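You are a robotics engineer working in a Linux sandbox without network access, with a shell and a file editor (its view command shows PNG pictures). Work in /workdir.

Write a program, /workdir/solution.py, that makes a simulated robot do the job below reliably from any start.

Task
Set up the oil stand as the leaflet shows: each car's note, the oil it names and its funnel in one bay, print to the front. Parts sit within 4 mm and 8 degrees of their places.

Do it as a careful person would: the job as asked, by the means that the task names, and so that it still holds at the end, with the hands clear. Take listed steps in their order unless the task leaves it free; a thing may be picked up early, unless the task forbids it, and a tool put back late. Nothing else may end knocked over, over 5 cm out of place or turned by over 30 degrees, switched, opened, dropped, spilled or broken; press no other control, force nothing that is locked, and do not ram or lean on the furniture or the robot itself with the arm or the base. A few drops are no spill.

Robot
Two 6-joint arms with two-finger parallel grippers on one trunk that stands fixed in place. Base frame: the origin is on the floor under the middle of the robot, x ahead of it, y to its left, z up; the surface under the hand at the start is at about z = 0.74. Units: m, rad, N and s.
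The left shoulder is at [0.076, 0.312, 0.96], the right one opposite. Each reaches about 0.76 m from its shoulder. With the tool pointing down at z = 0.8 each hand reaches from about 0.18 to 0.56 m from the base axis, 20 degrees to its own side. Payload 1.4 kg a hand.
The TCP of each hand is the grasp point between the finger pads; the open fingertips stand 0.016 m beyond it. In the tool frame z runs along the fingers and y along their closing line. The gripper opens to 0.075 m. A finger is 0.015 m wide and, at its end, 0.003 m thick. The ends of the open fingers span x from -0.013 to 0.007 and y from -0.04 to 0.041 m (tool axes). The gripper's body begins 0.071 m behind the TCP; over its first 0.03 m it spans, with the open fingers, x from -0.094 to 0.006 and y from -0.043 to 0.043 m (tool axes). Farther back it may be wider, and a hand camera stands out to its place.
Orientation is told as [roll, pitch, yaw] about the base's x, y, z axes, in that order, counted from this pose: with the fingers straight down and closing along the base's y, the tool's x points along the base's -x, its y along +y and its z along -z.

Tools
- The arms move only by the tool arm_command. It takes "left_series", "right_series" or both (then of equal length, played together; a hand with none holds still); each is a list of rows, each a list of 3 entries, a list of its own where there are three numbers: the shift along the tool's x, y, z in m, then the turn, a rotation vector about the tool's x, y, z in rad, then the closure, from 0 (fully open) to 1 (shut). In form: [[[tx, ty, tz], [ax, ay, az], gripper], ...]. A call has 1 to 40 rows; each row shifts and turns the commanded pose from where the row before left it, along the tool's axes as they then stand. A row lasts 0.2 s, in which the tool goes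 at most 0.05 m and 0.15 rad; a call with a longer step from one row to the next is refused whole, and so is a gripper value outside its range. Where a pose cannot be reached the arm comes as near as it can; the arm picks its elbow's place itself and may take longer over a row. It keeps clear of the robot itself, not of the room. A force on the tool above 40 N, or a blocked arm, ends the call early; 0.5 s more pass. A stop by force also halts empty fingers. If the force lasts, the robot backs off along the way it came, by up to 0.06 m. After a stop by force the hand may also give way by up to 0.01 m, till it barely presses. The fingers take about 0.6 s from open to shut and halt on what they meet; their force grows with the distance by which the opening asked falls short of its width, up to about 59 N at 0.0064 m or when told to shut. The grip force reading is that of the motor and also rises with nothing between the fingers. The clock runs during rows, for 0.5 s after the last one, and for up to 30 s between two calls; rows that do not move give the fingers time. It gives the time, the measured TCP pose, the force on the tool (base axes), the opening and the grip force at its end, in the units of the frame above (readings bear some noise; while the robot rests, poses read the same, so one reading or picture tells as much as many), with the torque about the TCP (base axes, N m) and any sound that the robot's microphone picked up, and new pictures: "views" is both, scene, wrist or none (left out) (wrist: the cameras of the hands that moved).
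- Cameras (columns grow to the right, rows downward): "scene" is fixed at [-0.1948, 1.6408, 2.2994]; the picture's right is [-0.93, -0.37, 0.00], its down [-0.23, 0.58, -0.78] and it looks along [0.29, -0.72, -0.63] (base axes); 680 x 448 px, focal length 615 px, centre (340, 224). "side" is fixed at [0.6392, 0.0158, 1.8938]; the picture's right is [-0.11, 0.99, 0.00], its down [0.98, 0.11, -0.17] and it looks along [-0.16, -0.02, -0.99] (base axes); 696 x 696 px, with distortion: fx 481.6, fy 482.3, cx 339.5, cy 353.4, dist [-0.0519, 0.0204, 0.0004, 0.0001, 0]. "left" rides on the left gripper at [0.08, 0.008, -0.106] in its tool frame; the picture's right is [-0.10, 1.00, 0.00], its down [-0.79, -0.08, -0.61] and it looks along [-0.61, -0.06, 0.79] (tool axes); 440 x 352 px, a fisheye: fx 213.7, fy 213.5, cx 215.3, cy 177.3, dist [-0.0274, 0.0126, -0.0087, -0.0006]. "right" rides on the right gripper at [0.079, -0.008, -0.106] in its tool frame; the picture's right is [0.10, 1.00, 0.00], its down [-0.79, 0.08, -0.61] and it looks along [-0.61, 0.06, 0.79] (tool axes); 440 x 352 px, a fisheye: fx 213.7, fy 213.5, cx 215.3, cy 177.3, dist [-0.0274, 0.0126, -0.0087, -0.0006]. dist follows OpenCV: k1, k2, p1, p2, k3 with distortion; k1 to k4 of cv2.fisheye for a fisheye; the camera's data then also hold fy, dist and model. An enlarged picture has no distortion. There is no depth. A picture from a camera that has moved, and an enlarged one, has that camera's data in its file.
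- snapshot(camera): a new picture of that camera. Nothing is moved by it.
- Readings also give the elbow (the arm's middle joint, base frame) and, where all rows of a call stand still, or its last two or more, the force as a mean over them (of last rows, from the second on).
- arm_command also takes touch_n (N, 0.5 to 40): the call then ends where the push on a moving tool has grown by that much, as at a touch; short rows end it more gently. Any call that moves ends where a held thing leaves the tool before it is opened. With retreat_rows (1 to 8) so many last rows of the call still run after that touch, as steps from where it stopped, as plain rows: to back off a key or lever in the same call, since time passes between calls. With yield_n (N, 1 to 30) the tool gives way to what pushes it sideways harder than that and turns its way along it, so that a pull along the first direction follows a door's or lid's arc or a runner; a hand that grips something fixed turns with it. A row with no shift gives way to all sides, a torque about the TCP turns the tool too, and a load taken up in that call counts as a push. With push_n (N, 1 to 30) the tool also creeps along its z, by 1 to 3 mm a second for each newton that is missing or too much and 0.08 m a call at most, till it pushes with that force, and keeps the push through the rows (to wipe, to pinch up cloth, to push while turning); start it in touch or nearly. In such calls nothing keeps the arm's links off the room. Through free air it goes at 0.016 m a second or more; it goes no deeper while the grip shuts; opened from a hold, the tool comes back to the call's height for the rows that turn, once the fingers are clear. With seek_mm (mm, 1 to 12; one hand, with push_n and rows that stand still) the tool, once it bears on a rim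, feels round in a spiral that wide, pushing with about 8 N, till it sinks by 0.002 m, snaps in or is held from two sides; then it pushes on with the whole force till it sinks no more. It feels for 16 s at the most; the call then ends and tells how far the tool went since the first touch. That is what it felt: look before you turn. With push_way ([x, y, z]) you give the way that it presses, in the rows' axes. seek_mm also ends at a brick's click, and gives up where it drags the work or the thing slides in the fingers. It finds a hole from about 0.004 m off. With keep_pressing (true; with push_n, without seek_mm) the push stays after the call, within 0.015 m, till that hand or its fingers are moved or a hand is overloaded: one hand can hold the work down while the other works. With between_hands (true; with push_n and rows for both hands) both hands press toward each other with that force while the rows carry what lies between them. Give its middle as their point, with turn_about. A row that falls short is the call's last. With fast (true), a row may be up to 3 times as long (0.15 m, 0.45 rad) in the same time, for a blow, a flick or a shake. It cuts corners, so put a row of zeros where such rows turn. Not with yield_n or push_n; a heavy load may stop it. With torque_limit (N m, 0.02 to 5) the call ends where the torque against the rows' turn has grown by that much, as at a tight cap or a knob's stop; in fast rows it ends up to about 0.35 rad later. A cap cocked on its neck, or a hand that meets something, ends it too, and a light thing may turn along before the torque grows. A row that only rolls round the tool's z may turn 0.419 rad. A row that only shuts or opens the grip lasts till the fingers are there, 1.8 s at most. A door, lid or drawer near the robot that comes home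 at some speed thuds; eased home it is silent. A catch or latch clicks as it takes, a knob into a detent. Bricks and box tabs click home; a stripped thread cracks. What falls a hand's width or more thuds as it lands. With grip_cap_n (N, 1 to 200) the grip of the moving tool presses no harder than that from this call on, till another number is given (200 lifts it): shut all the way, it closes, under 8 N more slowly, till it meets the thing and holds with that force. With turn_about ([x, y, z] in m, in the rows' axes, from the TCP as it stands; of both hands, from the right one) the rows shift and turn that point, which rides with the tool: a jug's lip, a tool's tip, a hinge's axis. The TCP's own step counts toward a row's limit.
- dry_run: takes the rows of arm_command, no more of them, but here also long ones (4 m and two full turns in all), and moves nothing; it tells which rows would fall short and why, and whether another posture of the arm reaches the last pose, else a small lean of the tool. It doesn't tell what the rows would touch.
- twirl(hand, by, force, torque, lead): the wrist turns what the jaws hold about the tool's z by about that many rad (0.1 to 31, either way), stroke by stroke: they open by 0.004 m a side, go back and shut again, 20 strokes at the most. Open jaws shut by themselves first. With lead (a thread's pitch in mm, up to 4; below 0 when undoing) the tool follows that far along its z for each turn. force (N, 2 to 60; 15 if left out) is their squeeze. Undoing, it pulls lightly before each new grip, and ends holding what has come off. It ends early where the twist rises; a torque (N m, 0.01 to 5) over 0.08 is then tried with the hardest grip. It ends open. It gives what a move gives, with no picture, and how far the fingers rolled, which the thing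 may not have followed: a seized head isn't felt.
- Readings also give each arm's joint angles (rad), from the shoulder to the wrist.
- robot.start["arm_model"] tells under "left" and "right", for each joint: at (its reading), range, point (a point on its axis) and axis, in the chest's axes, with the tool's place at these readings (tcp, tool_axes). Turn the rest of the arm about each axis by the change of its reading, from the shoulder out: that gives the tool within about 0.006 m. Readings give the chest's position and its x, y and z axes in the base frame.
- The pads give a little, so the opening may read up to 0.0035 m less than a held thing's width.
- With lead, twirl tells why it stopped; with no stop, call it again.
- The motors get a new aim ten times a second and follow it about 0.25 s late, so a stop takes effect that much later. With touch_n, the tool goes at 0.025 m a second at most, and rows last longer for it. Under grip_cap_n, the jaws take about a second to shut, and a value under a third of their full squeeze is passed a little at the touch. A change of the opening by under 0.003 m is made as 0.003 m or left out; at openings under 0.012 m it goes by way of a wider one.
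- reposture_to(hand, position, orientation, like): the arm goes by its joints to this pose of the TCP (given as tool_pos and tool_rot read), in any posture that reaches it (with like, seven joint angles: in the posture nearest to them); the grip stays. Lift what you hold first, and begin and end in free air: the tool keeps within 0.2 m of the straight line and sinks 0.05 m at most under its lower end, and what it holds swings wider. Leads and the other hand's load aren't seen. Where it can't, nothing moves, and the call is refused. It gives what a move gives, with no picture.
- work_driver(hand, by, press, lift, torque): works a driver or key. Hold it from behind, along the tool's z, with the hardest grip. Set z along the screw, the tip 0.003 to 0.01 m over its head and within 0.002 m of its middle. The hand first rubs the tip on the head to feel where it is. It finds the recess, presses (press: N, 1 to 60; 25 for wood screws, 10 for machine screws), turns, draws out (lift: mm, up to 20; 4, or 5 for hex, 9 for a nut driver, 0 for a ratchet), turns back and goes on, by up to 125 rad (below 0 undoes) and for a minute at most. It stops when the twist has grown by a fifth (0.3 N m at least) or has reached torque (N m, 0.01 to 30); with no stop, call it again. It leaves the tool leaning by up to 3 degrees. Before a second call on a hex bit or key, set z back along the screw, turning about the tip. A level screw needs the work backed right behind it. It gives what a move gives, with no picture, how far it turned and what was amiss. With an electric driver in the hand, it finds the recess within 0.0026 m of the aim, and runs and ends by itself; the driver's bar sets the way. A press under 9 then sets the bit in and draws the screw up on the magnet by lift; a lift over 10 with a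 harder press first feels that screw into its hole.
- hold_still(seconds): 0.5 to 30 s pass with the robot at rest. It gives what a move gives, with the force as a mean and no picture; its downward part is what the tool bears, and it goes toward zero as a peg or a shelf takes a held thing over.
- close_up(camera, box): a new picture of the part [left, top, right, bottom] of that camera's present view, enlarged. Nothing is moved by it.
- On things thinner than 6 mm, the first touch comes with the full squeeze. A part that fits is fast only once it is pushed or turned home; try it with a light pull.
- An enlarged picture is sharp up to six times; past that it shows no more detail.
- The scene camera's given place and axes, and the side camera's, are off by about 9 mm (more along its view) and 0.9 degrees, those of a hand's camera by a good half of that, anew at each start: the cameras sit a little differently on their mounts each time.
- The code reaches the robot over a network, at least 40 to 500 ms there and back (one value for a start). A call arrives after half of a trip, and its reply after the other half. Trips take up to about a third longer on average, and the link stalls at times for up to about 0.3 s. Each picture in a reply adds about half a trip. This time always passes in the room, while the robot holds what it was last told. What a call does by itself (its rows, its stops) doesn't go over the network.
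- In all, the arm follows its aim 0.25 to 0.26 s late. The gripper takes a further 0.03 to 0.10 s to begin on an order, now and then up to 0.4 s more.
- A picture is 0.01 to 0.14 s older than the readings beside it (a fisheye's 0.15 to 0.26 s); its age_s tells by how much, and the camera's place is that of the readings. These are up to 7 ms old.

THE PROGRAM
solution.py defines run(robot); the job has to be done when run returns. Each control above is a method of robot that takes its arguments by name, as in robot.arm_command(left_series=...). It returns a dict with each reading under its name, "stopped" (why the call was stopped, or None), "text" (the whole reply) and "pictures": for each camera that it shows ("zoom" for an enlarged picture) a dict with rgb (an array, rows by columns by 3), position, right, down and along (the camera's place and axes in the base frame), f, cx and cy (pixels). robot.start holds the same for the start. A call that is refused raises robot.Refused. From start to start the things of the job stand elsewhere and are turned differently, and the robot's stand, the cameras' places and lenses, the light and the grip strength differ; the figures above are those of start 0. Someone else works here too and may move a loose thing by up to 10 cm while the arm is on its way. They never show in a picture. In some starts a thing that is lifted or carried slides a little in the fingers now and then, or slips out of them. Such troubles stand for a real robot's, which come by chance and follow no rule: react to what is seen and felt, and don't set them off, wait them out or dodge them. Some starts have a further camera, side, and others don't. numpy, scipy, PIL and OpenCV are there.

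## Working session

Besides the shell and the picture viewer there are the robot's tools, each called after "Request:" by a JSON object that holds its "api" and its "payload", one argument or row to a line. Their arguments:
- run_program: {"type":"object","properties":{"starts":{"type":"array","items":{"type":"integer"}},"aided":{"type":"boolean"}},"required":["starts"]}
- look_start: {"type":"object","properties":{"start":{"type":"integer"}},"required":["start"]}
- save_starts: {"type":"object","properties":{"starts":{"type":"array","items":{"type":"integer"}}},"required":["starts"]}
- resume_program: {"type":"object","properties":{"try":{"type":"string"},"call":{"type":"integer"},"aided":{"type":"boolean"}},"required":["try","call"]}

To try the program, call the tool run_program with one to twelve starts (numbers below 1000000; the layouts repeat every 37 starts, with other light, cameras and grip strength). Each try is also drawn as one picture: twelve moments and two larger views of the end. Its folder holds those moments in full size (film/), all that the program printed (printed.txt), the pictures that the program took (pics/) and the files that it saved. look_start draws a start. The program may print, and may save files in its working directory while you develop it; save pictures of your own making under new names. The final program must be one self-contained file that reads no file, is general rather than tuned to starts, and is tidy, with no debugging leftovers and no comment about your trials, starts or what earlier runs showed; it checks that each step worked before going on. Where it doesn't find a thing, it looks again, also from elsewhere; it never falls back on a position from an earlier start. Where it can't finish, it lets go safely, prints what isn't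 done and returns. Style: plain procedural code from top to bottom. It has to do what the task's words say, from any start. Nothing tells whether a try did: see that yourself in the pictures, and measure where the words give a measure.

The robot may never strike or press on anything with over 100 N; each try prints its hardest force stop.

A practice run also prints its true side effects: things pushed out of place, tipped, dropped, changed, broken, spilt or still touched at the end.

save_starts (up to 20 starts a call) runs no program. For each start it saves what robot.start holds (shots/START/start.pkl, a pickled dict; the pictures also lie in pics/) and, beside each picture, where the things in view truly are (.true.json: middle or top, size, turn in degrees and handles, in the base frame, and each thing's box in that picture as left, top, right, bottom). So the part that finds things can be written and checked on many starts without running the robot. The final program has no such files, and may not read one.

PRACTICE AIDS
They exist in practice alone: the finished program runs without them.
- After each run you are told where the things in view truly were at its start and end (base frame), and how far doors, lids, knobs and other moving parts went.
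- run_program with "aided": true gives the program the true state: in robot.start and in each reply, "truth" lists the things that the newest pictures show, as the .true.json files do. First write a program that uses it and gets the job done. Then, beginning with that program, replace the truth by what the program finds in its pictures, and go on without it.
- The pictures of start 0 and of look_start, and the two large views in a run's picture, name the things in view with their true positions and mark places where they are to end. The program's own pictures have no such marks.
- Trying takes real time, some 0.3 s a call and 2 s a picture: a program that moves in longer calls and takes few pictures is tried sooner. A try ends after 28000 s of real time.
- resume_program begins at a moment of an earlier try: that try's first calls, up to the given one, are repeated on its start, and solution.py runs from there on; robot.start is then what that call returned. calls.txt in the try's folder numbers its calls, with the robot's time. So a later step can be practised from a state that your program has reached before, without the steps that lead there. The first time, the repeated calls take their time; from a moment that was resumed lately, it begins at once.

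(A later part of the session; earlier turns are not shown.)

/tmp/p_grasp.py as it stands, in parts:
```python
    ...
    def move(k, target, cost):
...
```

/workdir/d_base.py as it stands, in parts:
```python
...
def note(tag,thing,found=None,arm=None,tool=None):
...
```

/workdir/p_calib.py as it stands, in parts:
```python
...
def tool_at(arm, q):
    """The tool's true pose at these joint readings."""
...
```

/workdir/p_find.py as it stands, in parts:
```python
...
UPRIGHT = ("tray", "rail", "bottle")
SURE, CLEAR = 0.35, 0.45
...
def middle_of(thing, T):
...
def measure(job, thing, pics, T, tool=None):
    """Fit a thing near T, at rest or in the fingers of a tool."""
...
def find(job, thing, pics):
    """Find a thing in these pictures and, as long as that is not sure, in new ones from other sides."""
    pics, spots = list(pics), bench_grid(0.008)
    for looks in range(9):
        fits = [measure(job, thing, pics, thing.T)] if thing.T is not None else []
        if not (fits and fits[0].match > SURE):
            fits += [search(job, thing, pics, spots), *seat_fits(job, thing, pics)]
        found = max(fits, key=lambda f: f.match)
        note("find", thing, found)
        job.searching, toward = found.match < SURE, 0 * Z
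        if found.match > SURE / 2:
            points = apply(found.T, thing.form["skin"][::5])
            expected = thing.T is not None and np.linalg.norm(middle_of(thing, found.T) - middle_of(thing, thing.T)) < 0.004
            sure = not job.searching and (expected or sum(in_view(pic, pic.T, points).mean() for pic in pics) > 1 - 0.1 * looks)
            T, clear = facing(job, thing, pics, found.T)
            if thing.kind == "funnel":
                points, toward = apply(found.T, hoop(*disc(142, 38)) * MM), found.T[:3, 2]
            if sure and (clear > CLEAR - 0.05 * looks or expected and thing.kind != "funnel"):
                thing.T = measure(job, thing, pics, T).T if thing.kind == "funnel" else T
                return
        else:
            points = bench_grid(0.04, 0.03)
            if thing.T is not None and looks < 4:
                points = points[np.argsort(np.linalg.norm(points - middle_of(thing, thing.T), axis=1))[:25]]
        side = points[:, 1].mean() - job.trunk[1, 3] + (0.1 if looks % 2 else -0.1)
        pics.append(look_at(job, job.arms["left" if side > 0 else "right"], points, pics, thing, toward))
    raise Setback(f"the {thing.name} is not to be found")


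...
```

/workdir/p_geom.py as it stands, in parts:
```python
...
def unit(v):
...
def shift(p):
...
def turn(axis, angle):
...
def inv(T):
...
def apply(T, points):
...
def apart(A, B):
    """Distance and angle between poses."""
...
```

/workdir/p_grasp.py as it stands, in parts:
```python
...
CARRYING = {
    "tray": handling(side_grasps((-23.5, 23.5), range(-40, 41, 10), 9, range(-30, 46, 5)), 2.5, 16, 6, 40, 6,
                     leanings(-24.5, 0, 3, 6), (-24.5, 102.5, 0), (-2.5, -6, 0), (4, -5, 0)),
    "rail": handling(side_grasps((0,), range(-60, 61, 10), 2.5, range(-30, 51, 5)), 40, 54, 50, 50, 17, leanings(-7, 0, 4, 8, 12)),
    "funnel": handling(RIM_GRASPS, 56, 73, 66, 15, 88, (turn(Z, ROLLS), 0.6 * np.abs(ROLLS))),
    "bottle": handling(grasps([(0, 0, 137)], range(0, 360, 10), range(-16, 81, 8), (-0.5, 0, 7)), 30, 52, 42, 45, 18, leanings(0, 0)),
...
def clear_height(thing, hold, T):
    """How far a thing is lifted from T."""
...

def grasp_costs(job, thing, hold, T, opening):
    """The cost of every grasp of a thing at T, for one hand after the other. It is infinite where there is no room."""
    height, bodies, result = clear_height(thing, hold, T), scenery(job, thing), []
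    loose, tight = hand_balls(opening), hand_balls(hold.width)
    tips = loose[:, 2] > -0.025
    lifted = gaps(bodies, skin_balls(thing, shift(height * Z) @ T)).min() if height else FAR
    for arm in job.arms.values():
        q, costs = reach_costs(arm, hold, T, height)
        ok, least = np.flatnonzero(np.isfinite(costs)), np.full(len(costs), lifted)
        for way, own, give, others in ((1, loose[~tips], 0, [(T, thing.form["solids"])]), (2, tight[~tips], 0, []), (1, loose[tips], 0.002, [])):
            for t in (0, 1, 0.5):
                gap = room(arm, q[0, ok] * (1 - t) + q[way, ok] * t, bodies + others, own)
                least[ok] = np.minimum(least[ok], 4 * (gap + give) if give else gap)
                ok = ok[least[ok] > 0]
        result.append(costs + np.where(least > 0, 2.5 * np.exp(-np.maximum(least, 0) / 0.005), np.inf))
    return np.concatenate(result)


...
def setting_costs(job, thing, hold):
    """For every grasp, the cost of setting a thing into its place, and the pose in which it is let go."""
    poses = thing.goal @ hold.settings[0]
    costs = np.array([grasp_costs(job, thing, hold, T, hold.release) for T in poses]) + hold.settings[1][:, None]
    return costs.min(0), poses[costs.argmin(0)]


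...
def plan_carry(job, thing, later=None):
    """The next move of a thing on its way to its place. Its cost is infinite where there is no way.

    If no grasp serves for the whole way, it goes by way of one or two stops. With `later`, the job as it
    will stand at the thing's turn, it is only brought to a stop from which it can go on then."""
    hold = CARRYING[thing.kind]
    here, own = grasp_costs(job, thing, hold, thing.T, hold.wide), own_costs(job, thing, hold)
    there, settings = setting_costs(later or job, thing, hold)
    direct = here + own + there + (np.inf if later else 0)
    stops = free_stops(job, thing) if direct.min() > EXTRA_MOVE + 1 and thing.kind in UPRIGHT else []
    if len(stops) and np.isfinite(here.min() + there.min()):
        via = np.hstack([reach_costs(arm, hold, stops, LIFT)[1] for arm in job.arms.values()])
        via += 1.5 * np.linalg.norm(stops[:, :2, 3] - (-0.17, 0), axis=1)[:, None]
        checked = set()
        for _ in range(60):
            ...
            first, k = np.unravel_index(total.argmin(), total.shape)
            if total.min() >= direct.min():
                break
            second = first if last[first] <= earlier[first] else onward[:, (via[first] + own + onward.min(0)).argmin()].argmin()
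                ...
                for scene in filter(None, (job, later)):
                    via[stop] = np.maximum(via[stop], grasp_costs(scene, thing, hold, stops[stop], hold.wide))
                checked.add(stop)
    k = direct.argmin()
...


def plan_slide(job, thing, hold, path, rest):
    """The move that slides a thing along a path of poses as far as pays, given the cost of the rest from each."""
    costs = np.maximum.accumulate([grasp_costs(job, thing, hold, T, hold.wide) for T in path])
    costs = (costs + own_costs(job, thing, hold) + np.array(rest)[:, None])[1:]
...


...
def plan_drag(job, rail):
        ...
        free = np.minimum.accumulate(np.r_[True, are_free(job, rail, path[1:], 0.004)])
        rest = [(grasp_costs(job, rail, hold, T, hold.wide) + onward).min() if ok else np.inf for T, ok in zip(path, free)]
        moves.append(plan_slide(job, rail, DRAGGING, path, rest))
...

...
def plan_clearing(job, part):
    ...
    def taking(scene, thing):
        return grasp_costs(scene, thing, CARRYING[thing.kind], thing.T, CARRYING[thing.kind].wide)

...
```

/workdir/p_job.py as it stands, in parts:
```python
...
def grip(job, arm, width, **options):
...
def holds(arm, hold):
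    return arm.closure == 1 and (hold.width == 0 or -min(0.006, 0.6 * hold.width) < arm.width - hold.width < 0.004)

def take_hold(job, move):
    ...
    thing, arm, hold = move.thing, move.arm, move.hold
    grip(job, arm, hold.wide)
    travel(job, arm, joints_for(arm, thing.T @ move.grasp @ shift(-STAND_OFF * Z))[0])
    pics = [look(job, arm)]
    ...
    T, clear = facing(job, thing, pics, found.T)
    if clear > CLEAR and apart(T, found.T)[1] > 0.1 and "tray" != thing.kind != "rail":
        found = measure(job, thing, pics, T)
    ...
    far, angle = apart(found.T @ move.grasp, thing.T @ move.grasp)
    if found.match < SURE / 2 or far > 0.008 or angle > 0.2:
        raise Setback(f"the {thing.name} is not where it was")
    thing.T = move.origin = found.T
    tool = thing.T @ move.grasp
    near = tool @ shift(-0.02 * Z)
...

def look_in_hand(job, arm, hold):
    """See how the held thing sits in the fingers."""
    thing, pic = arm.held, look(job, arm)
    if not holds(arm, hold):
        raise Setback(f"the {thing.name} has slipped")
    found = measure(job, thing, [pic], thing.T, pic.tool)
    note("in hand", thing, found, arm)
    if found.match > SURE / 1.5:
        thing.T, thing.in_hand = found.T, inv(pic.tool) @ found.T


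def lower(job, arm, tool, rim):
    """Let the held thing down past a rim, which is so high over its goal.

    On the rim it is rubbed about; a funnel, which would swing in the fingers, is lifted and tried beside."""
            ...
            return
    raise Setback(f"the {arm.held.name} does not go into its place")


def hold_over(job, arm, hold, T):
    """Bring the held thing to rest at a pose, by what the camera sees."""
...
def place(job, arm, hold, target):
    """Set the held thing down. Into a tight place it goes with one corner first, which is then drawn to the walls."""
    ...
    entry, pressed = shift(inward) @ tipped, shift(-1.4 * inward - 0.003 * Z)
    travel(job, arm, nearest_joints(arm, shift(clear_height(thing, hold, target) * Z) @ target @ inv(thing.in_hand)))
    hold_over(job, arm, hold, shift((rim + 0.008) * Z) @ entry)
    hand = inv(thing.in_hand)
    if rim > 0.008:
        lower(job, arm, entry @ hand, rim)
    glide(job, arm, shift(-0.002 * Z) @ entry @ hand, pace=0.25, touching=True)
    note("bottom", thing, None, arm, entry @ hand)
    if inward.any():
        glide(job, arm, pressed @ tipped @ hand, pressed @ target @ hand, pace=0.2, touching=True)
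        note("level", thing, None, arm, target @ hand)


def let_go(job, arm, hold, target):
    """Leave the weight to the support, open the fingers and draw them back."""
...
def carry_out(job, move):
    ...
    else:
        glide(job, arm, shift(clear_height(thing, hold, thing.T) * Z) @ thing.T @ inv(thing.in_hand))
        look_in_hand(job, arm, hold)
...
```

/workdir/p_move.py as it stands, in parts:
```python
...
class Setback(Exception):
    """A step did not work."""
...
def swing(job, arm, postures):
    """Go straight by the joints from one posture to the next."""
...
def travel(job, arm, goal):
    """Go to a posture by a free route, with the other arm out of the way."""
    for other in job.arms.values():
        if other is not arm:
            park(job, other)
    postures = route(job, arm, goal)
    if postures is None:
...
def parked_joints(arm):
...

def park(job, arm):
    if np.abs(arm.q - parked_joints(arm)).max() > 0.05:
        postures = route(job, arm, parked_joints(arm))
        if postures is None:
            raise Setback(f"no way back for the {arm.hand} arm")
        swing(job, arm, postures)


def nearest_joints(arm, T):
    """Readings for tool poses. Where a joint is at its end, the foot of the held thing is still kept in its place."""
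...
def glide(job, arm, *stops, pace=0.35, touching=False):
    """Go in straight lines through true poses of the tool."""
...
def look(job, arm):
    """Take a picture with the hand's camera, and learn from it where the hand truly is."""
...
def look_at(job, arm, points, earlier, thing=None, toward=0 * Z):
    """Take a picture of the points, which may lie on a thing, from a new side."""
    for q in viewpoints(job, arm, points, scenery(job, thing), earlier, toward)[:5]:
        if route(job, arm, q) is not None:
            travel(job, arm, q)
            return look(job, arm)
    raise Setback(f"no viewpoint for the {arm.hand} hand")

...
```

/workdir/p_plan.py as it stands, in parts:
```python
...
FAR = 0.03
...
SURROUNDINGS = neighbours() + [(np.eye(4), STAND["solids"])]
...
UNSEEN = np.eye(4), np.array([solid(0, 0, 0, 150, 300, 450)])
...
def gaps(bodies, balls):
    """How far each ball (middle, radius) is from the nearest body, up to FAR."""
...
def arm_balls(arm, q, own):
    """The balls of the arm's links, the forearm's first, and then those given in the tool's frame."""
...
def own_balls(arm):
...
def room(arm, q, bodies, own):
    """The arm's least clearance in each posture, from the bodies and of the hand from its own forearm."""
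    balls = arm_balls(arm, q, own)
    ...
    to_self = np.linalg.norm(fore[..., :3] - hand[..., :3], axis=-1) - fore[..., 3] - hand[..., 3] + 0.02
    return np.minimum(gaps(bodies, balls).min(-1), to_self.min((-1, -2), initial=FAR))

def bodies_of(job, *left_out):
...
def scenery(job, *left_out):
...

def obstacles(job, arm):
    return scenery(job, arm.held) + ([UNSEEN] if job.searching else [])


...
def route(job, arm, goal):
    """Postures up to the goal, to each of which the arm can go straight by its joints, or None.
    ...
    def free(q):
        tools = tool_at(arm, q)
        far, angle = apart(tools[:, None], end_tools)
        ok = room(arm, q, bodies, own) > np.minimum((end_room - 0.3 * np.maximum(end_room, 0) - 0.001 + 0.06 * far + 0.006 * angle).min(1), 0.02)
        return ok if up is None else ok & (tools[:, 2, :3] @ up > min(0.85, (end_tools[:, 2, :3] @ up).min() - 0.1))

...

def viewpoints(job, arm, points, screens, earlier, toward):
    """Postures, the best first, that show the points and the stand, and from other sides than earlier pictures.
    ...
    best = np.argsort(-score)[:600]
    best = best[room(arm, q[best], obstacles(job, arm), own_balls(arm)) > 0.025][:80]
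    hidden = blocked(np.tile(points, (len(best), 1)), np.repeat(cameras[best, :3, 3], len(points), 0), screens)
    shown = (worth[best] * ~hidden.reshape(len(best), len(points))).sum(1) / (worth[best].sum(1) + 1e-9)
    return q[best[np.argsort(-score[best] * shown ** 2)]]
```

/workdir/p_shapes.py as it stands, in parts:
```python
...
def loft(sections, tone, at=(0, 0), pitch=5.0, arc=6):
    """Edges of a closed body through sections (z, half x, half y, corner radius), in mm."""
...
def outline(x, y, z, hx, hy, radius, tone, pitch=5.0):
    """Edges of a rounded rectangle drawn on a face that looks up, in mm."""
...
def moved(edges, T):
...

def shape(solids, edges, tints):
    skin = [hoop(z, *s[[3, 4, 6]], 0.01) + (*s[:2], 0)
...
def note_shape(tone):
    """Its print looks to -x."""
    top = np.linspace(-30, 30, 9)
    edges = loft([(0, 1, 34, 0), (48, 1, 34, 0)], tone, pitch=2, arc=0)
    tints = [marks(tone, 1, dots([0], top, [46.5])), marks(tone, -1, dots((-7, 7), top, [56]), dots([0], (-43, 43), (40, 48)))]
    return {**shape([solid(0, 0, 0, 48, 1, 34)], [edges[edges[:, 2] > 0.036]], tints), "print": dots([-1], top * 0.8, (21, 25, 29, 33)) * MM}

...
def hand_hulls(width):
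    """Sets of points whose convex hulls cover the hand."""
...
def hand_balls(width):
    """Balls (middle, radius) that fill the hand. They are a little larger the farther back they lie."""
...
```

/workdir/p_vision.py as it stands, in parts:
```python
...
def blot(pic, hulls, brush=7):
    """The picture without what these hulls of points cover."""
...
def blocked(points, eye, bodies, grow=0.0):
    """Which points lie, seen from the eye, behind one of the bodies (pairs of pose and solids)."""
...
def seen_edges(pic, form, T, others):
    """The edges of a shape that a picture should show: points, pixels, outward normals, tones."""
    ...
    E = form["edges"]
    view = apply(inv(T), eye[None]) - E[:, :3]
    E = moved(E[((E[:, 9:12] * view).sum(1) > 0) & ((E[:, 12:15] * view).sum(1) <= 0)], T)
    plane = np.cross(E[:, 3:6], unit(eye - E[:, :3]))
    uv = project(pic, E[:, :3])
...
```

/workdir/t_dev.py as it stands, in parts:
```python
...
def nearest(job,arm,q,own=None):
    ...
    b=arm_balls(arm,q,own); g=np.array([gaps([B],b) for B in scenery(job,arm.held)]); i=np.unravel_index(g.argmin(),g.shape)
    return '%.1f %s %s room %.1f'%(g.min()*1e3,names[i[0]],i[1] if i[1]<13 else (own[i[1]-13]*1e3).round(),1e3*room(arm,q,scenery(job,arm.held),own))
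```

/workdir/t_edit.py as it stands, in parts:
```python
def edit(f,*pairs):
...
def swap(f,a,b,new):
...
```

View /workdir/v/a.png

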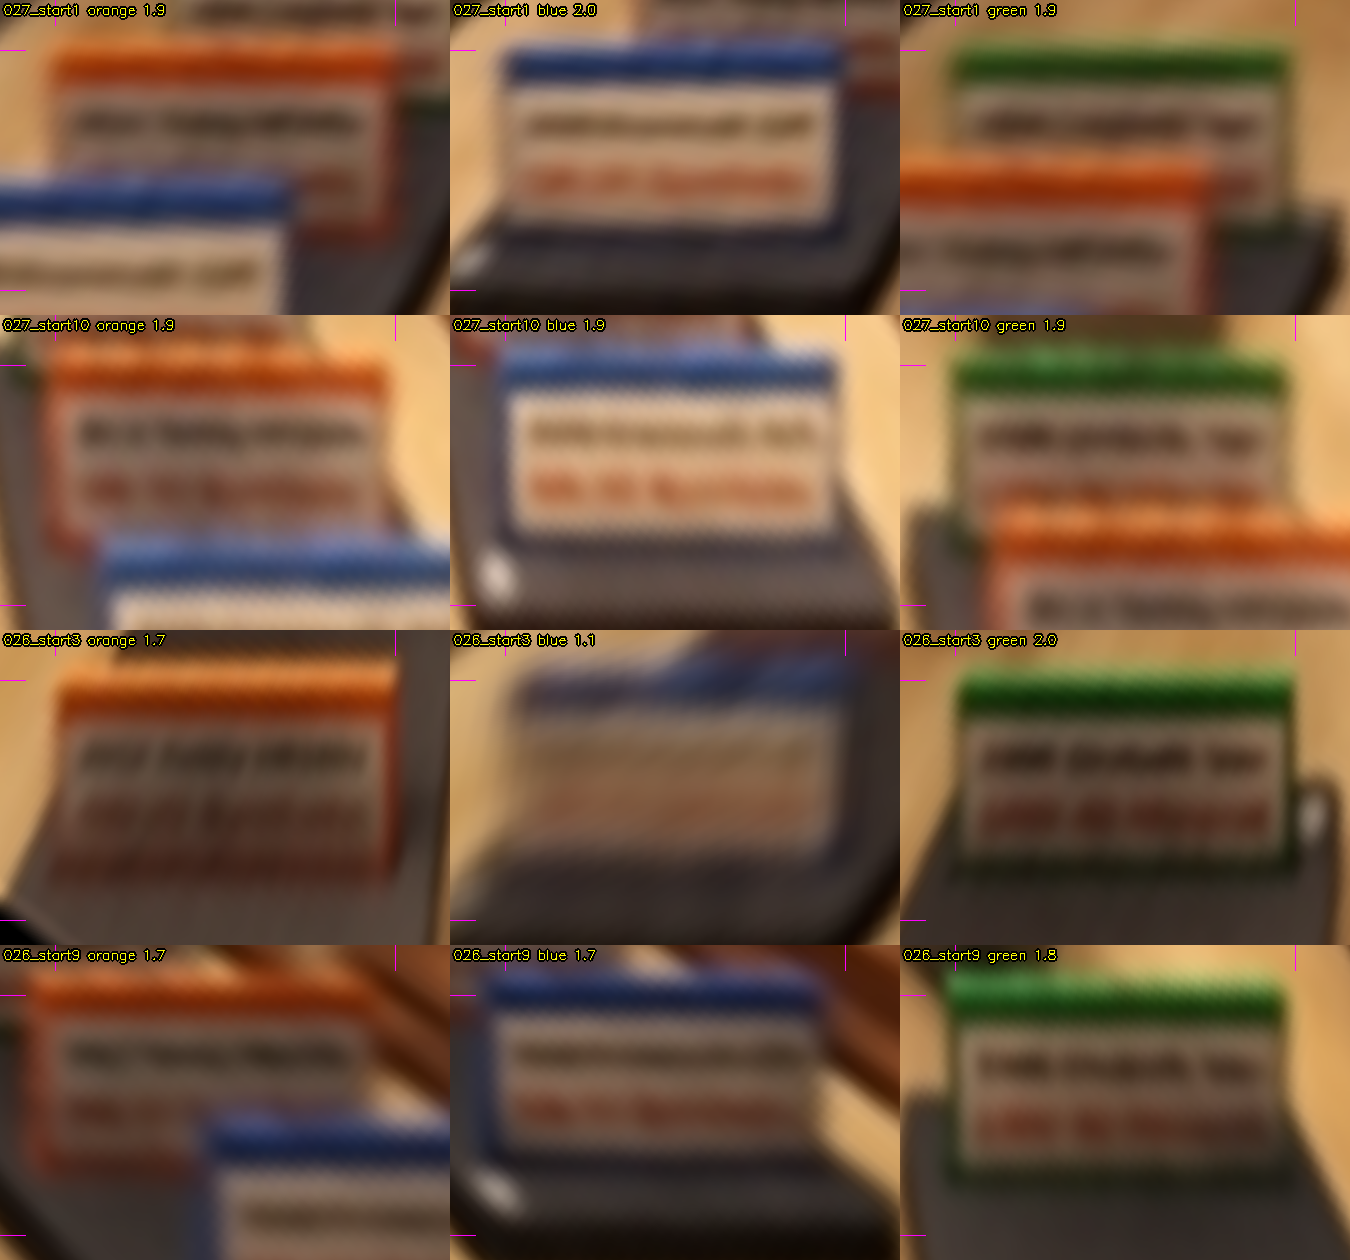

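```bash
cd /workdir && cat t13.py; cat > t4e.py <<'E'
from t_edit import *
edit('p_shapes.py',
('''    """Its print looks to -x."""
    top = np.linspace(-30, 30, 9)
    edges = loft([(0, 1, 34, 0), (48, 1, 34, 0)], tone, pitch=2, arc=0)
''','''    """Its print looks to -x. That face shows the note's colour only at its head and foot."""
    top = np.linspace(-30, 30, 9)
    body = loft([(0, 1, 34, 0), (48, 1, 34, 0)], tone, pitch=2, arc=0)
    field = moved(outline(27.3, 0, 1, 13.8, 30, 0, tone, 3), turn(Y, -np.pi / 2))
    field[:, 6:9] *= -1
    edges = [body[np.abs(body[:, 2] - 0.024) > 0.012], field[np.abs(field[:, 4]) > 0.5]]
'''),
('[edges[edges[:, 2] > 0.036]], tints)','edges, tints)'))
edit('p_plan.py',
('''    """The arm's least clearance in each posture, from the bodies and of the hand from its own forearm."""''',
 '''    """The arm's clearances in each posture: from each of the bodies, and of the hand from its own forearm."""'''),
('''    return np.minimum(gaps(bodies, balls).min(-1), to_self.min((-1, -2), initial=FAR))''',
 '''    return np.stack([gaps([body], balls).min(-1) for body in bodies] + [to_self.min((-1, -2), initial=FAR)], -1)'''),
('''def obstacles(job, arm):
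    return scenery(job, arm.held) + ([UNSEEN] if job.searching else [])
''','''def other_arm(job, arm):
    return next(other for other in job.arms.values() if other is not arm)


def arm_body(arm, margin=0.0):
    balls = arm_balls(arm, arm.q, hand_balls(arm.width))
    balls = balls[balls[:, 3] > 0.016] + (0, 0, 0, margin)
    return np.eye(4), balls[:, (0, 1, 2, 3, 3, 3, 3)]


def obstacles(job, arm):
    return scenery(job, arm.held) + [arm_body(other_arm(job, arm), 0.03)] + ([UNSEEN] if job.searching else [])
'''),
('''        far, angle = apart(tools[:, None], end_tools)
        ok = room(arm, q, bodies, own) > np.minimum((end_room - 0.3 * np.maximum(end_room, 0) - 0.001 + 0.06 * far + 0.006 * angle).min(1), 0.02)
''','''        far, angle = apart(tools[:, None, None], end_tools[:, None])
        needed = np.minimum(end_room + 0.3 * far, 0) + 0.7 * np.maximum(end_room, 0) - 0.001 + 0.06 * far + 0.006 * angle
        ok = (room(arm, q, bodies, own) > np.minimum(needed.min(1), 0.02)).all(1)
'''),
('room(arm, q[best], obstacles(job, arm), own_balls(arm)) > 0.025','room(arm, q[best], obstacles(job, arm), own_balls(arm)).min(1) > 0.025'))
edit('p_move.py',
('''    """Go to a posture by a free route, with the other arm out of the way."""
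    for other in job.arms.values():
        if other is not arm:
            park(job, other)
    postures''','''    """Go to a posture by a free route."""
    postures'''),
('''def park(job, arm):
    if np.abs(arm.q - parked_joints(arm)).max() > 0.05:
        postures = route(job, arm, parked_joints(arm))
        if postures is None:
            raise Setback(f"no way back for the {arm.hand} arm")
        swing(job, arm, postures)
''','''def is_parked(arm):
    return np.abs(arm.q - parked_joints(arm)).max() < 0.05


def park(job, arm):
    if not is_parked(arm):
        travel(job, arm, parked_joints(arm))
'''),
('''    for q in viewpoints(job, arm, points, scenery(job, thing), earlier, toward)[:5]:
        if route(job, arm, q) is not None:
            travel(job, arm, q)
            return look(job, arm)
''','''    other = other_arm(job, arm)
    if not other.held:
        park(job, other)
    for q in viewpoints(job, arm, points, scenery(job, thing) + [arm_body(other)], earlier, toward)[:5]:
        postures = route(job, arm, q)
        if postures:
            swing(job, arm, postures)
            return look(job, arm)
'''))
edit('p_grasp.py',
('''def grasp_costs(job, thing, hold, T, opening):
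    """The cost of every grasp of a thing at T, for one hand after the other. It is infinite where there is no room."""
    height, bodies, result = clear_height(thing, hold, T), scenery(job, thing), []
    loose, tight = hand_balls(opening), hand_balls(hold.width)
''','''def hidden_share(points, eyes, bodies):
    """For each eye, the share of the points that the bodies hide from it."""
    hidden = blocked(np.tile(points, (len(eyes), 1)), np.repeat(eyes, len(points), 0), bodies)
    return hidden.reshape(len(eyes), len(points)).mean(1)


def grasp_costs(job, thing, hold, T, taking=True):
    """The cost of every grasp for taking or leaving a thing at T, for one hand after the other.

    It is infinite where there is no room, and high where the thing does not show on the way to it."""
    height, bodies, result = clear_height(thing, hold, T), scenery(job, thing), []
    loose, tight = hand_balls(hold.wide if taking else hold.release), hand_balls(hold.width)
    skin = apply(T, thing.form["skin"][::len(thing.form["skin"]) // 13])
'''),
('''bodies + others, own)
''','''bodies + others, own).min(1)
'''),
('''        result.append(costs + np.where(''','''        if taking and len(ok):
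            eyes = (tool_at(arm, q[1, ok]) @ arm.mount)[:, :3, 3]
            costs[ok] += 5 * hidden_share(skin, eyes, bodies[len(SURROUNDINGS) - 1:]) ** 3
        result.append(costs + np.where('''),
('hold, T, hold.release) for T in poses','hold, T, False) for T in poses'),
('hold, thing.T, hold.wide)','hold, thing.T)'),('stops[stop], hold.wide)','stops[stop])'),
('grasp_costs(job, thing, hold, T, hold.wide)','grasp_costs(job, thing, hold, T)'),
('grasp_costs(job, rail, hold, T, hold.wide)','grasp_costs(job, rail, hold, T)'),
('thing.T, CARRYING[thing.kind].wide)','thing.T)'))
edit('p_find.py',
('''        for other in job.arms.values():
            park(job, other)
        pics''','''        park(job, other_arm(job, arm))
        pics'''))
edit('p_job.py',
('(hold.width == 0 or -min(0.006, 0.6 * hold.width) < arm.width - hold.width < 0.004)','(hold.width == 0 or max(hold.width - 0.006, 0.0003) < arm.width < hold.width + 0.004)'),
('''    grip(job, arm, hold.wide)
    travel''','''    park(job, other_arm(job, arm))
    grip(job, arm, hold.wide)
    travel'''),
('''    if clear > CLEAR and apart(T, found.T)[1] > 0.1 and "tray" != thing.kind != "rail":''','''    if thing.kind not in ("tray", "rail") and clear > CLEAR and apart(T, found.T)[1] > 0.1:'''),
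('''    if found.match < SURE / 2 or far > 0.008 or angle > 0.2:
        raise Setback(f"the {thing.name} is not where it was")
    thing.T = move.origin = found.T
''','''    if found.match > SURE / 2 and far < 0.008 and angle < 0.2:
        thing.T = move.origin = found.T
    elif not thing.setbacks or len(seen_edges(pics[0], thing.form, thing.T, scenery(job, thing))[0]) > 15:
        raise Setback(f"the {thing.name} is not where it was")
'''),
('''def look_in_hand(job, arm, hold):
    """See how the held thing sits in the fingers."""
    thing, pic = arm.held, look(job, arm)
    if not holds(arm, hold):
        raise Setback(f"the {thing.name} has slipped")
    found = measure(job, thing, [pic], thing.T, pic.tool)
    note("in hand", thing, found, arm)
    if found.match > SURE / 1.5:
        thing.T, thing.in_hand = found.T, inv(pic.tool) @ found.T
''','''def watch(job, arm):
    """A picture of the held note's face. The hand that holds it sees only its edge, so the other one takes it."""
    thing, other = arm.held, other_arm(job, arm)
    if is_parked(other):
        look_at(job, other, apply(thing.T, thing.form["skin"]), [], thing, -1.5 * thing.T[:3, 0])
    else:
        look(job, other)
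    return blot(other.pic, [apply(arm.pic.tool, points) for points in hand_hulls(arm.width)], 5)


def look_in_hand(job, arm, hold):
    """See how the held thing sits in the fingers."""
    thing, pic = arm.held, look(job, arm)
    if not holds(arm, hold):
        raise Setback(f"the {thing.name} has slipped")
    found = measure(job, thing, [pic, watch(job, arm)] if thing.kind == "note" else [pic], thing.T, pic.tool)
    note("in hand", thing, found, arm)
    if found.match > SURE / 1.5:
        thing.T, thing.in_hand = found.T, inv(pic.tool) @ found.T
'''),
('''    """Let the held thing down past a rim, which is so high over its goal.
''','''    """Let the held thing down past a rim, which is so high over its goal, and tell whether it went.
'''),
('''            return
    raise Setback(f"the {arm.held.name} does not go into its place")
''','''            return True
    return False
'''),
('''    travel(job, arm, nearest_joints(arm, shift(clear_height(thing, hold, target) * Z) @ target @ inv(thing.in_hand)))
    hold_over(job, arm, hold, shift((rim + 0.008) * Z) @ entry)
    hand = inv(thing.in_hand)
    if rim > 0.008:
        lower(job, arm, entry @ hand, rim)
    glide(job, arm, shift(-0.002 * Z) @ entry @ hand, pace=0.25, touching=True)
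    note("bottom", thing, None, arm, entry @ hand)
    if inward.any():
        glide(job, arm, pressed @ tipped @ hand, pressed @ target @ hand, pace=0.2, touching=True)
        note("level", thing, None, arm, target @ hand)
''','''    park(job, other_arm(job, arm))
    travel(job, arm, nearest_joints(arm, shift(clear_height(thing, hold, target) * Z) @ target @ inv(thing.in_hand)))
    for _ in range(3):
        hold_over(job, arm, hold, shift((rim + 0.008) * Z) @ entry)
        hand = inv(thing.in_hand)
        if rim < 0.008 or lower(job, arm, entry @ hand, rim):
            glide(job, arm, shift(-0.002 * Z) @ entry @ hand, pace=0.25, touching=True)
            note("bottom", thing, None, arm, entry @ hand)
            if inward.any():
                glide(job, arm, pressed @ tipped @ hand, pressed @ target @ hand, pace=0.2, touching=True)
                note("level", thing, None, arm, target @ hand)
            look_in_hand(job, arm, hold)
            miss = middle_of(thing, thing.T) - middle_of(thing, target)
            if np.hypot(*miss[:2]) < 0.012 and miss[2] < max(0.45 * rim, 0.005):
                return
        glide(job, arm, shift(clear_height(thing, hold, target) * Z) @ target @ hand)
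    raise Setback(f"the {thing.name} does not go into its place")
'''),
('''        look_in_hand(job, arm, hold)
        place(job, arm, hold, move.target)
    let_go(job, arm, hold, move.target)
    find(job, thing, [look(job, arm)])
''','''        if thing.kind != "note":
            look_in_hand(job, arm, hold)
        place(job, arm, hold, move.target)
    let_go(job, arm, hold, move.target)
    find(job, thing, [look(job, a) for a in job.arms.values() if not is_parked(a)])
'''))
edit('p_plan.py',
('''    hidden = blocked(np.tile(points, (len(best), 1)), np.repeat(cameras[best, :3, 3], len(points), 0), screens)
    shown = (worth[best] * ~hidden.reshape(len(best), len(points))).sum(1) / (worth[best].sum(1) + 1e-9)
''','''    shown = (worth[best] * ~hidden_from(cameras[best, :3, 3], points, screens)).sum(1) / (worth[best].sum(1) + 1e-9)
'''),
('''def viewpoints(''','''def hidden_from(eyes, points, bodies):
    """For each eye, which of the points the bodies hide from it."""
    return blocked(np.tile(points, (len(eyes), 1)), np.repeat(eyes, len(points), 0), bodies).reshape(len(eyes), len(points))


def viewpoints('''))
swap('p_grasp.py','def hidden_share','def grasp_costs','')
edit('p_grasp.py',('hidden_share(skin, eyes, bodies[len(SURROUNDINGS) - 1:]) ** 3','hidden_from(eyes, skin, bodies_of(job, thing)).mean(1) ** 3'))
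edit('t_dev.py',('1e3*room(arm,q,scenery(job,arm.held),own))','1e3*room(arm,q,scenery(job,arm.held),own).min())'))
E
python t4e.py; cat t_edit.py; grep -n "def grasp_costs" -B4 -A3 p_grasp.py; cat t3.py
```

```text
# re-measure logged entries; usage: kind runs...
import re
def parse(tr):
    m=re.match(r'true \[(.*)\] yaw (\S+) tilt (\S+)$',tr)
    return None if not m else (np.array(m[1].split(),float),float(m[2]),float(m[3]))
kind=sys.argv[1]; rows=[]
for d in sys.argv[2:]:
    for tag,name,T,T0,pic,poses,tr in load(d):
        t=parse(tr)
        if not name.endswith(kind) or t is None or T0 is None or (tag=='find' and pic.n<40): continue
        job=scene(poses); th=job.things[name]
        f=measure(job,th,[pic],T0,pic.tool if tag=='in hand' else None)
        e=lambda T: np.r_[cen(th,T)-t[0],(np.degrees(np.arctan2(T[1,0],T[0,0]))-90-t[1]+180)%360-180]
        rows.append(np.r_[e(T0),e(T),e(f.T),f.match,f.met])
        if np.abs(e(f.T)).max()>3 or f.match<SURE: print(d,pic.n,tag,name,'prior',e(T0).round(1),'old',e(T).round(1),'new',e(f.T).round(1),'%.2f %.2f'%(f.match,f.met))
R=np.array(rows); print(len(R),'rms',np.sqrt((R**2).mean(0)),'\nmedian',np.median(np.abs(R),0))
def edit(f,*pairs):
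    f='/workdir/'+f; s=open(f).read()
    for a,b in pairs:
        assert s.count(a)==1,(f,a,s.count(a))
        s=s.replace(a,b)
    open(f,'w').write(s)
def swap(f,a,b,new):
    f='/workdir/'+f; s=open(f).read(); i=s.index(a); j=s.index(b,i+1) if b else len(s)
    open(f,'w').write(s[:i]+new+s[j:])
68-    slack = slack.min(0)
69-    return q, np.where(slack > 0.035, 2.5 * np.exp(-np.maximum(slack, 0) / 0.12), np.inf)
70-
71-
72:def grasp_costs(job, thing, hold, T, taking=True):
73-    """The cost of every grasp for taking or leaving a thing at T, for one hand after the other.
74-
75-    It is infinite where there is no room, and high where the thing does not show on the way to it."""
def show(s,m,tag=''):
    t=m.thing; G=m.grasp
    k='twist' if m.hold is TWISTING else 'drag' if m.hold is DRAGGING else 'stop' if not in_stand(t,m.target) else 'set'
    return '%s:%s/%s%.1f'%(t.name[:2]+t.kind[0],k,m.arm.hand[0],m.cost)
for s in map(int,sys.argv[1:]) if len(sys.argv)>1 else range(37):
    job,S=ideal(s); job.searching=False; out=[]; t0=time.time()
    for t in job.things.values():
        if t.goal is None: continue
        for n in range(8):
            far,ang=apart(t.T,t.goal)
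            if far<.005 and ang<(.05 if t.kind=='funnel' else .25): break
            m=next_move(job,t); out.append(show(s,m))
            if not np.isfinite(m.cost): break
            m.thing.T=m.target
        t.T=t.goal
    print(s,' '.join(out),'%.0fs'%(time.time()-t0),flush=True)
```

```bash
cd /workdir && (./mk t3.py 1 10 > v/t3a.txt 2>&1 &) ; ./mk t13.py note 027_start1 027_start10 026_start3 026_start9 | cut -c1-200; sleep 60; cat v/t3a.txt
```

```text
027_start1 451 find orange note prior [ 0.9  0.8 -0.1 -0.3] old [ 0.6 -0.2  0.   0. ] new [ 2.   0.5 -8.7  1.8] 0.87 0.87
027_start1 487 find blue note prior [-2.   0.7  0.   0.5] old [0.2 4.3 0.  0.7] new [0.2 4.1 0.  0.7] 0.81 0.87
027_start1 497 in hand blue note prior [-0.7  1.6 -0.2  0.1] old [  0.3  15.4 -13.3  -0.9] new [-0.3  0.6  0.1 -0.1] 0.22 0.69
027_start1 504 find blue note prior [44.8 30.4 66.7  0.1] old [44.3 30.5 66.3 -0.3] new [41.9 30.4 66.2  0.1] 0.00 0.47
027_start1 507 find blue note prior [44.8 30.4 66.7  0.1] old [ -0.2   0.    0.  152.5] new [ 65.5  31.7  99.1 -26.5] 0.07 0.19
027_start10 402 in hand orange note prior [-0.3  4.5 -0.9  0.3] old [  0.6  24.  -15.1   0.1] new [-0.1  4.  -1.2  0.3] 0.08 0.77
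027_start10 404 in hand orange note prior [  1.9  14.7 -21.8   1.2] old [  2.9  14.4 -21.6   0.8] new [  2.   19.3 -29.    1.6] 0.59 0.59
027_start10 407 in hand orange note prior [  3.   10.4 -23.9   1.9] old [  3.7  10.1 -23.7   2.3] new [  1.8  11.1 -24.3   2.6] 0.61 0.61
027_start10 417 find orange note prior [-0.8 17.6 -8.3  1.4] old [ 2.7 17.9 -8.8  2.9] new [ 2.7 17.9 -8.8  2.9] 0.41 0.94
027_start10 425 in hand blue note prior [-0.6  4.1 -0.6 -0.4] old [  0.1  20.4 -21.1  -0.9] new [ -0.1  26.1 -20.4  -0.1] 0.34 0.34
027_start10 427 in hand blue note prior [  1.1  12.6 -25.1   0.8] old [  2.   28.5 -23.2  -0. ] new [  1.5  30.6 -22.5  -0.3] 0.24 0.60
027_start10 430 in hand blue note prior [  3.2   8.  -25.    1. ] old [  3.3   9.1 -25.2   1.4] new [  5.4   8.  -24.6   2. ] 0.07 0.59
027_start10 439 find blue note prior [-0.9 10.9 -8.7 -0.1] old [ 2.2  9.6 -5.7  3. ] new [ 1.7  9.5 -5.5  3. ] 0.26 0.83
027_start10 442 find blue note prior [-0.9 10.9 -8.7 -0.1] old [2.4 5.2 2.7 3.3] new [1.6 5.3 3.  3.1] 0.08 0.54
027_start10 445 find blue note prior [-0.9 10.9 -8.7 -0.1] old [ 4.6  3.5 -5.6  3.5] new [ 4.1  5.3 -5.7  4.5] 0.57 0.63
027_start10 448 find blue note prior [-0.9 10.9 -8.7 -0.1] old [ 78.1 219.9 -12.   -0.3] new [-0.7 10.5 -8.7 -1. ] 0.00 0.57
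027_start10 450 find blue note prior [-0.9 10.9 -8.7 -0.1] old [2.  2.9 2.5 2.4] new [-1.1  4.2  2.8  1.8] 0.72 0.72
027_start10 460 in hand blue note prior [ 1.4 -1.3 -1.7 -0.1] old [  2.8 -27.8 -15.9   1.1] new [ 1.1 -1.9 -3.2 -0.5] 0.19 0.79
027_start10 462 in hand blue note prior [  4.9 -16.2 -28.7  -1.6] old [  3.9 -16.6 -28.9  -1.7] new [  3.6 -24.8 -27.6  -0.2] 0.41 0.47
027_start10 465 in hand blue note prior [  3.6 -10.6 -32.5  -4. ] old [  4.6 -10.2 -32.2  -3.6] new [  5.1 -13.8 -35.5  -3.3] 0.50 0.57
027_start10 476 find blue note prior [ 33.9 -10.5  24.   -0.8] old [ 10.9 -25.   -2.2 -23.1] new [ 27.6 -26.3  11.9  16.9] 0.00 0.20
027_start10 478 find blue note prior [ 33.9 -10.5  24.   -0.8] old [56.9 -2.9 12.2 22.3] new [40.4  1.8 20.4 30.1] 0.53 0.53
026_start9 413 in hand orange note prior [-0.7 -1.7  0.5  0.9] old [-0.2 -0.7  1.   0.9] new [ 1.4  1.7 -3.1  1.5] 0.74 0.74
026_start9 424 find orange note prior [-0.3 -0.8  1.8 -0.2] old [ 0.5 -0.4  0.   0. ] new [-0.8  0.3 -5.8  0.7] 0.93 0.93
46 rms [11.83  9.29 17.88  1.01 15.86 34.26 14.78 23.01 13.65 11.66 20.92  6.57  0.62  0.71] 
median [1.15 1.55 0.75 0.45 0.85 1.1  1.2  0.69 1.05 1.35 2.05 0.65 0.66 0.72]
```

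```bash
cd /workdir && cat v/t3a.txt; cat > t4e.py <<'E'
from t_edit import *
edit('p_vision.py',
('''    view = apply(inv(T), eye[None]) - E[:, :3]
    E = moved(E[((E[:, 9:12] * view).sum(1) > 0) & ((E[:, 12:15] * view).sum(1) <= 0)], T)
''','''    view = unit(apply(inv(T), eye[None]) - E[:, :3])
    front, back = (E[:, 9:12] * view).sum(1), (E[:, 12:15] * view).sum(1)
    E = moved(E[(front > 0.2 * (back == 0)) & (back <= 0)], T)
'''))
edit('p_job.py',('[pic, watch(job, arm)] if thing.kind == "note" else [pic]','[watch(job, arm) if thing.kind == "note" else pic]'))
edit('p_find.py',('expected and thing.kind != "funnel"):','expected and thing.kind in UPRIGHT):'))
E
python t4e.py; ./mk t13.py note 027_start1 026_start3 026_start9 | cut -c1-200; ./mk t13.py bottle 027_start1 027_start10 | tail -2;  ./pr 027_start10 PLAN
```

```text
1 drt:set/l0.4 fur:drag/r0.6 fur:set/l0.2 orf:set/r2.1 orf:twist/r0.4 blf:set/r1.3 blf:twist/r0.3 grb:stop/r4.4 grf:set/r1.5 grf:twist/l0.3 grb:set/l0.4 blb:set/l0.4 grb:set/r0.4 orn:set/l0.6 bln:set/l0.9 grn:set/l0.9 74s
027_start1 487 find blue note prior [-2.   0.7  0.   0.5] old [0.2 4.3 0.  0.7] new [0.2 4.1 0.  0.7] 0.81 0.87
027_start1 504 find blue note prior [44.8 30.4 66.7  0.1] old [44.3 30.5 66.3 -0.3] new [41.9 30.4 66.2  0.1] 0.00 0.47
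027_start1 507 find blue note prior [44.8 30.4 66.7  0.1] old [ -0.2   0.    0.  152.5] new [53.5 25.4 33.   2.2] 0.17 0.34
26 rms [12.47  8.5  18.51  0.7   8.71  6.78 13.28 29.91 13.35  7.83 14.54  0.66  0.85  0.88] 
median [1.05 0.85 0.15 0.43 0.55 0.6  0.   0.43 0.65 0.5  0.05 0.29 0.91 0.93]
83 rms [16.62  2.97  2.38  3.91 23.35 48.91  1.06 28.63 15.41  7.49  1.1   5.    0.45  0.55] 
median [0.8  0.8  0.2  0.79 1.   0.7  0.2  0.9  0.9  0.8  0.2  0.79 0.43 0.57]
PLAN call 33 drip tray set cost 1.9 right yaw 90 lean 25 y -29 to [49.5 0 11.7 0 -3 0.]
PLAN call 63 funnel rail set cost 1.4 right yaw -90 lean -25 y -21 to [49.5 0 108.9 0 -4 0.]
PLAN call 89 orange funnel set cost 2.3 right yaw 105 lean 90 y 12 to [49.5 78 33 0 0 -60.]
PLAN call 115 orange funnel twist cost 0.3 right yaw 60 lean 45 y 6 to [49.5 78 33 0 0 0.]
PLAN call 141 blue funnel set cost 2.6 right yaw 120 lean 85 y 10 to [49.5 0 33 0 0 -60.]
PLAN call 170 blue funnel twist cost 0.4 right yaw 80 lean 50 y 8 to [49.5 0 33 0 0 0.]
PLAN call 188 blue funnel twist cost 0.2 right yaw 45 lean 35 y 4 to [49.5 0 33 0 0 0.]
PLAN call 205 green funnel set cost 1.5 right yaw -95 lean -70 y 12 to [49.5 -78 33 0 0 0.]
PLAN call 233 green funnel twist cost 0.2 right yaw 45 lean 35 y 4 to [49.5 -78 33 0 0 0.]
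PLAN call 249 grey bottle set cost 0.5 left yaw -50 lean 40 y -4 to [-10.5 78 10.4 0 0 0.]
PLAN call 275 blue bottle set cost 0.6 left yaw -40 lean 48 y -4 to [-10.5 0 10.4 0 0 0.]
PLAN call 303 green bottle set cost 0.8 right yaw 60 lean 64 y 7 to [-10.5 -78 10.4 0 0 0.]
PLAN call 352 green bottle set cost 0.8 right yaw 40 lean 48 y 4 to [-10.5 -78 10.4 0 0 0.]
PLAN call 367 green bottle set cost 0.9 right yaw 70 lean 48 y 6 to [-10.5 -78 10.4 0 0 0.]
PLAN call 392 orange note set cost 0.8 left yaw -90 lean 35 y -1 to [-60.5 78 10.4 0 -6.5 0.]
PLAN call 417 blue note set cost 0.7 left yaw -90 lean 30 y 9 to [-60.5 0 10.4 0 -6.5 0.]
PLAN call 450 blue note set cost 1.8 right yaw 90 lean 30 y -9 to [-60.5 0 10.4 0 -6.5 0.]
PLAN call 478 blue note set cost inf left yaw -90 lean -30 y -1 to [-60.5 0 10.4 0 -6.5 0.]
```

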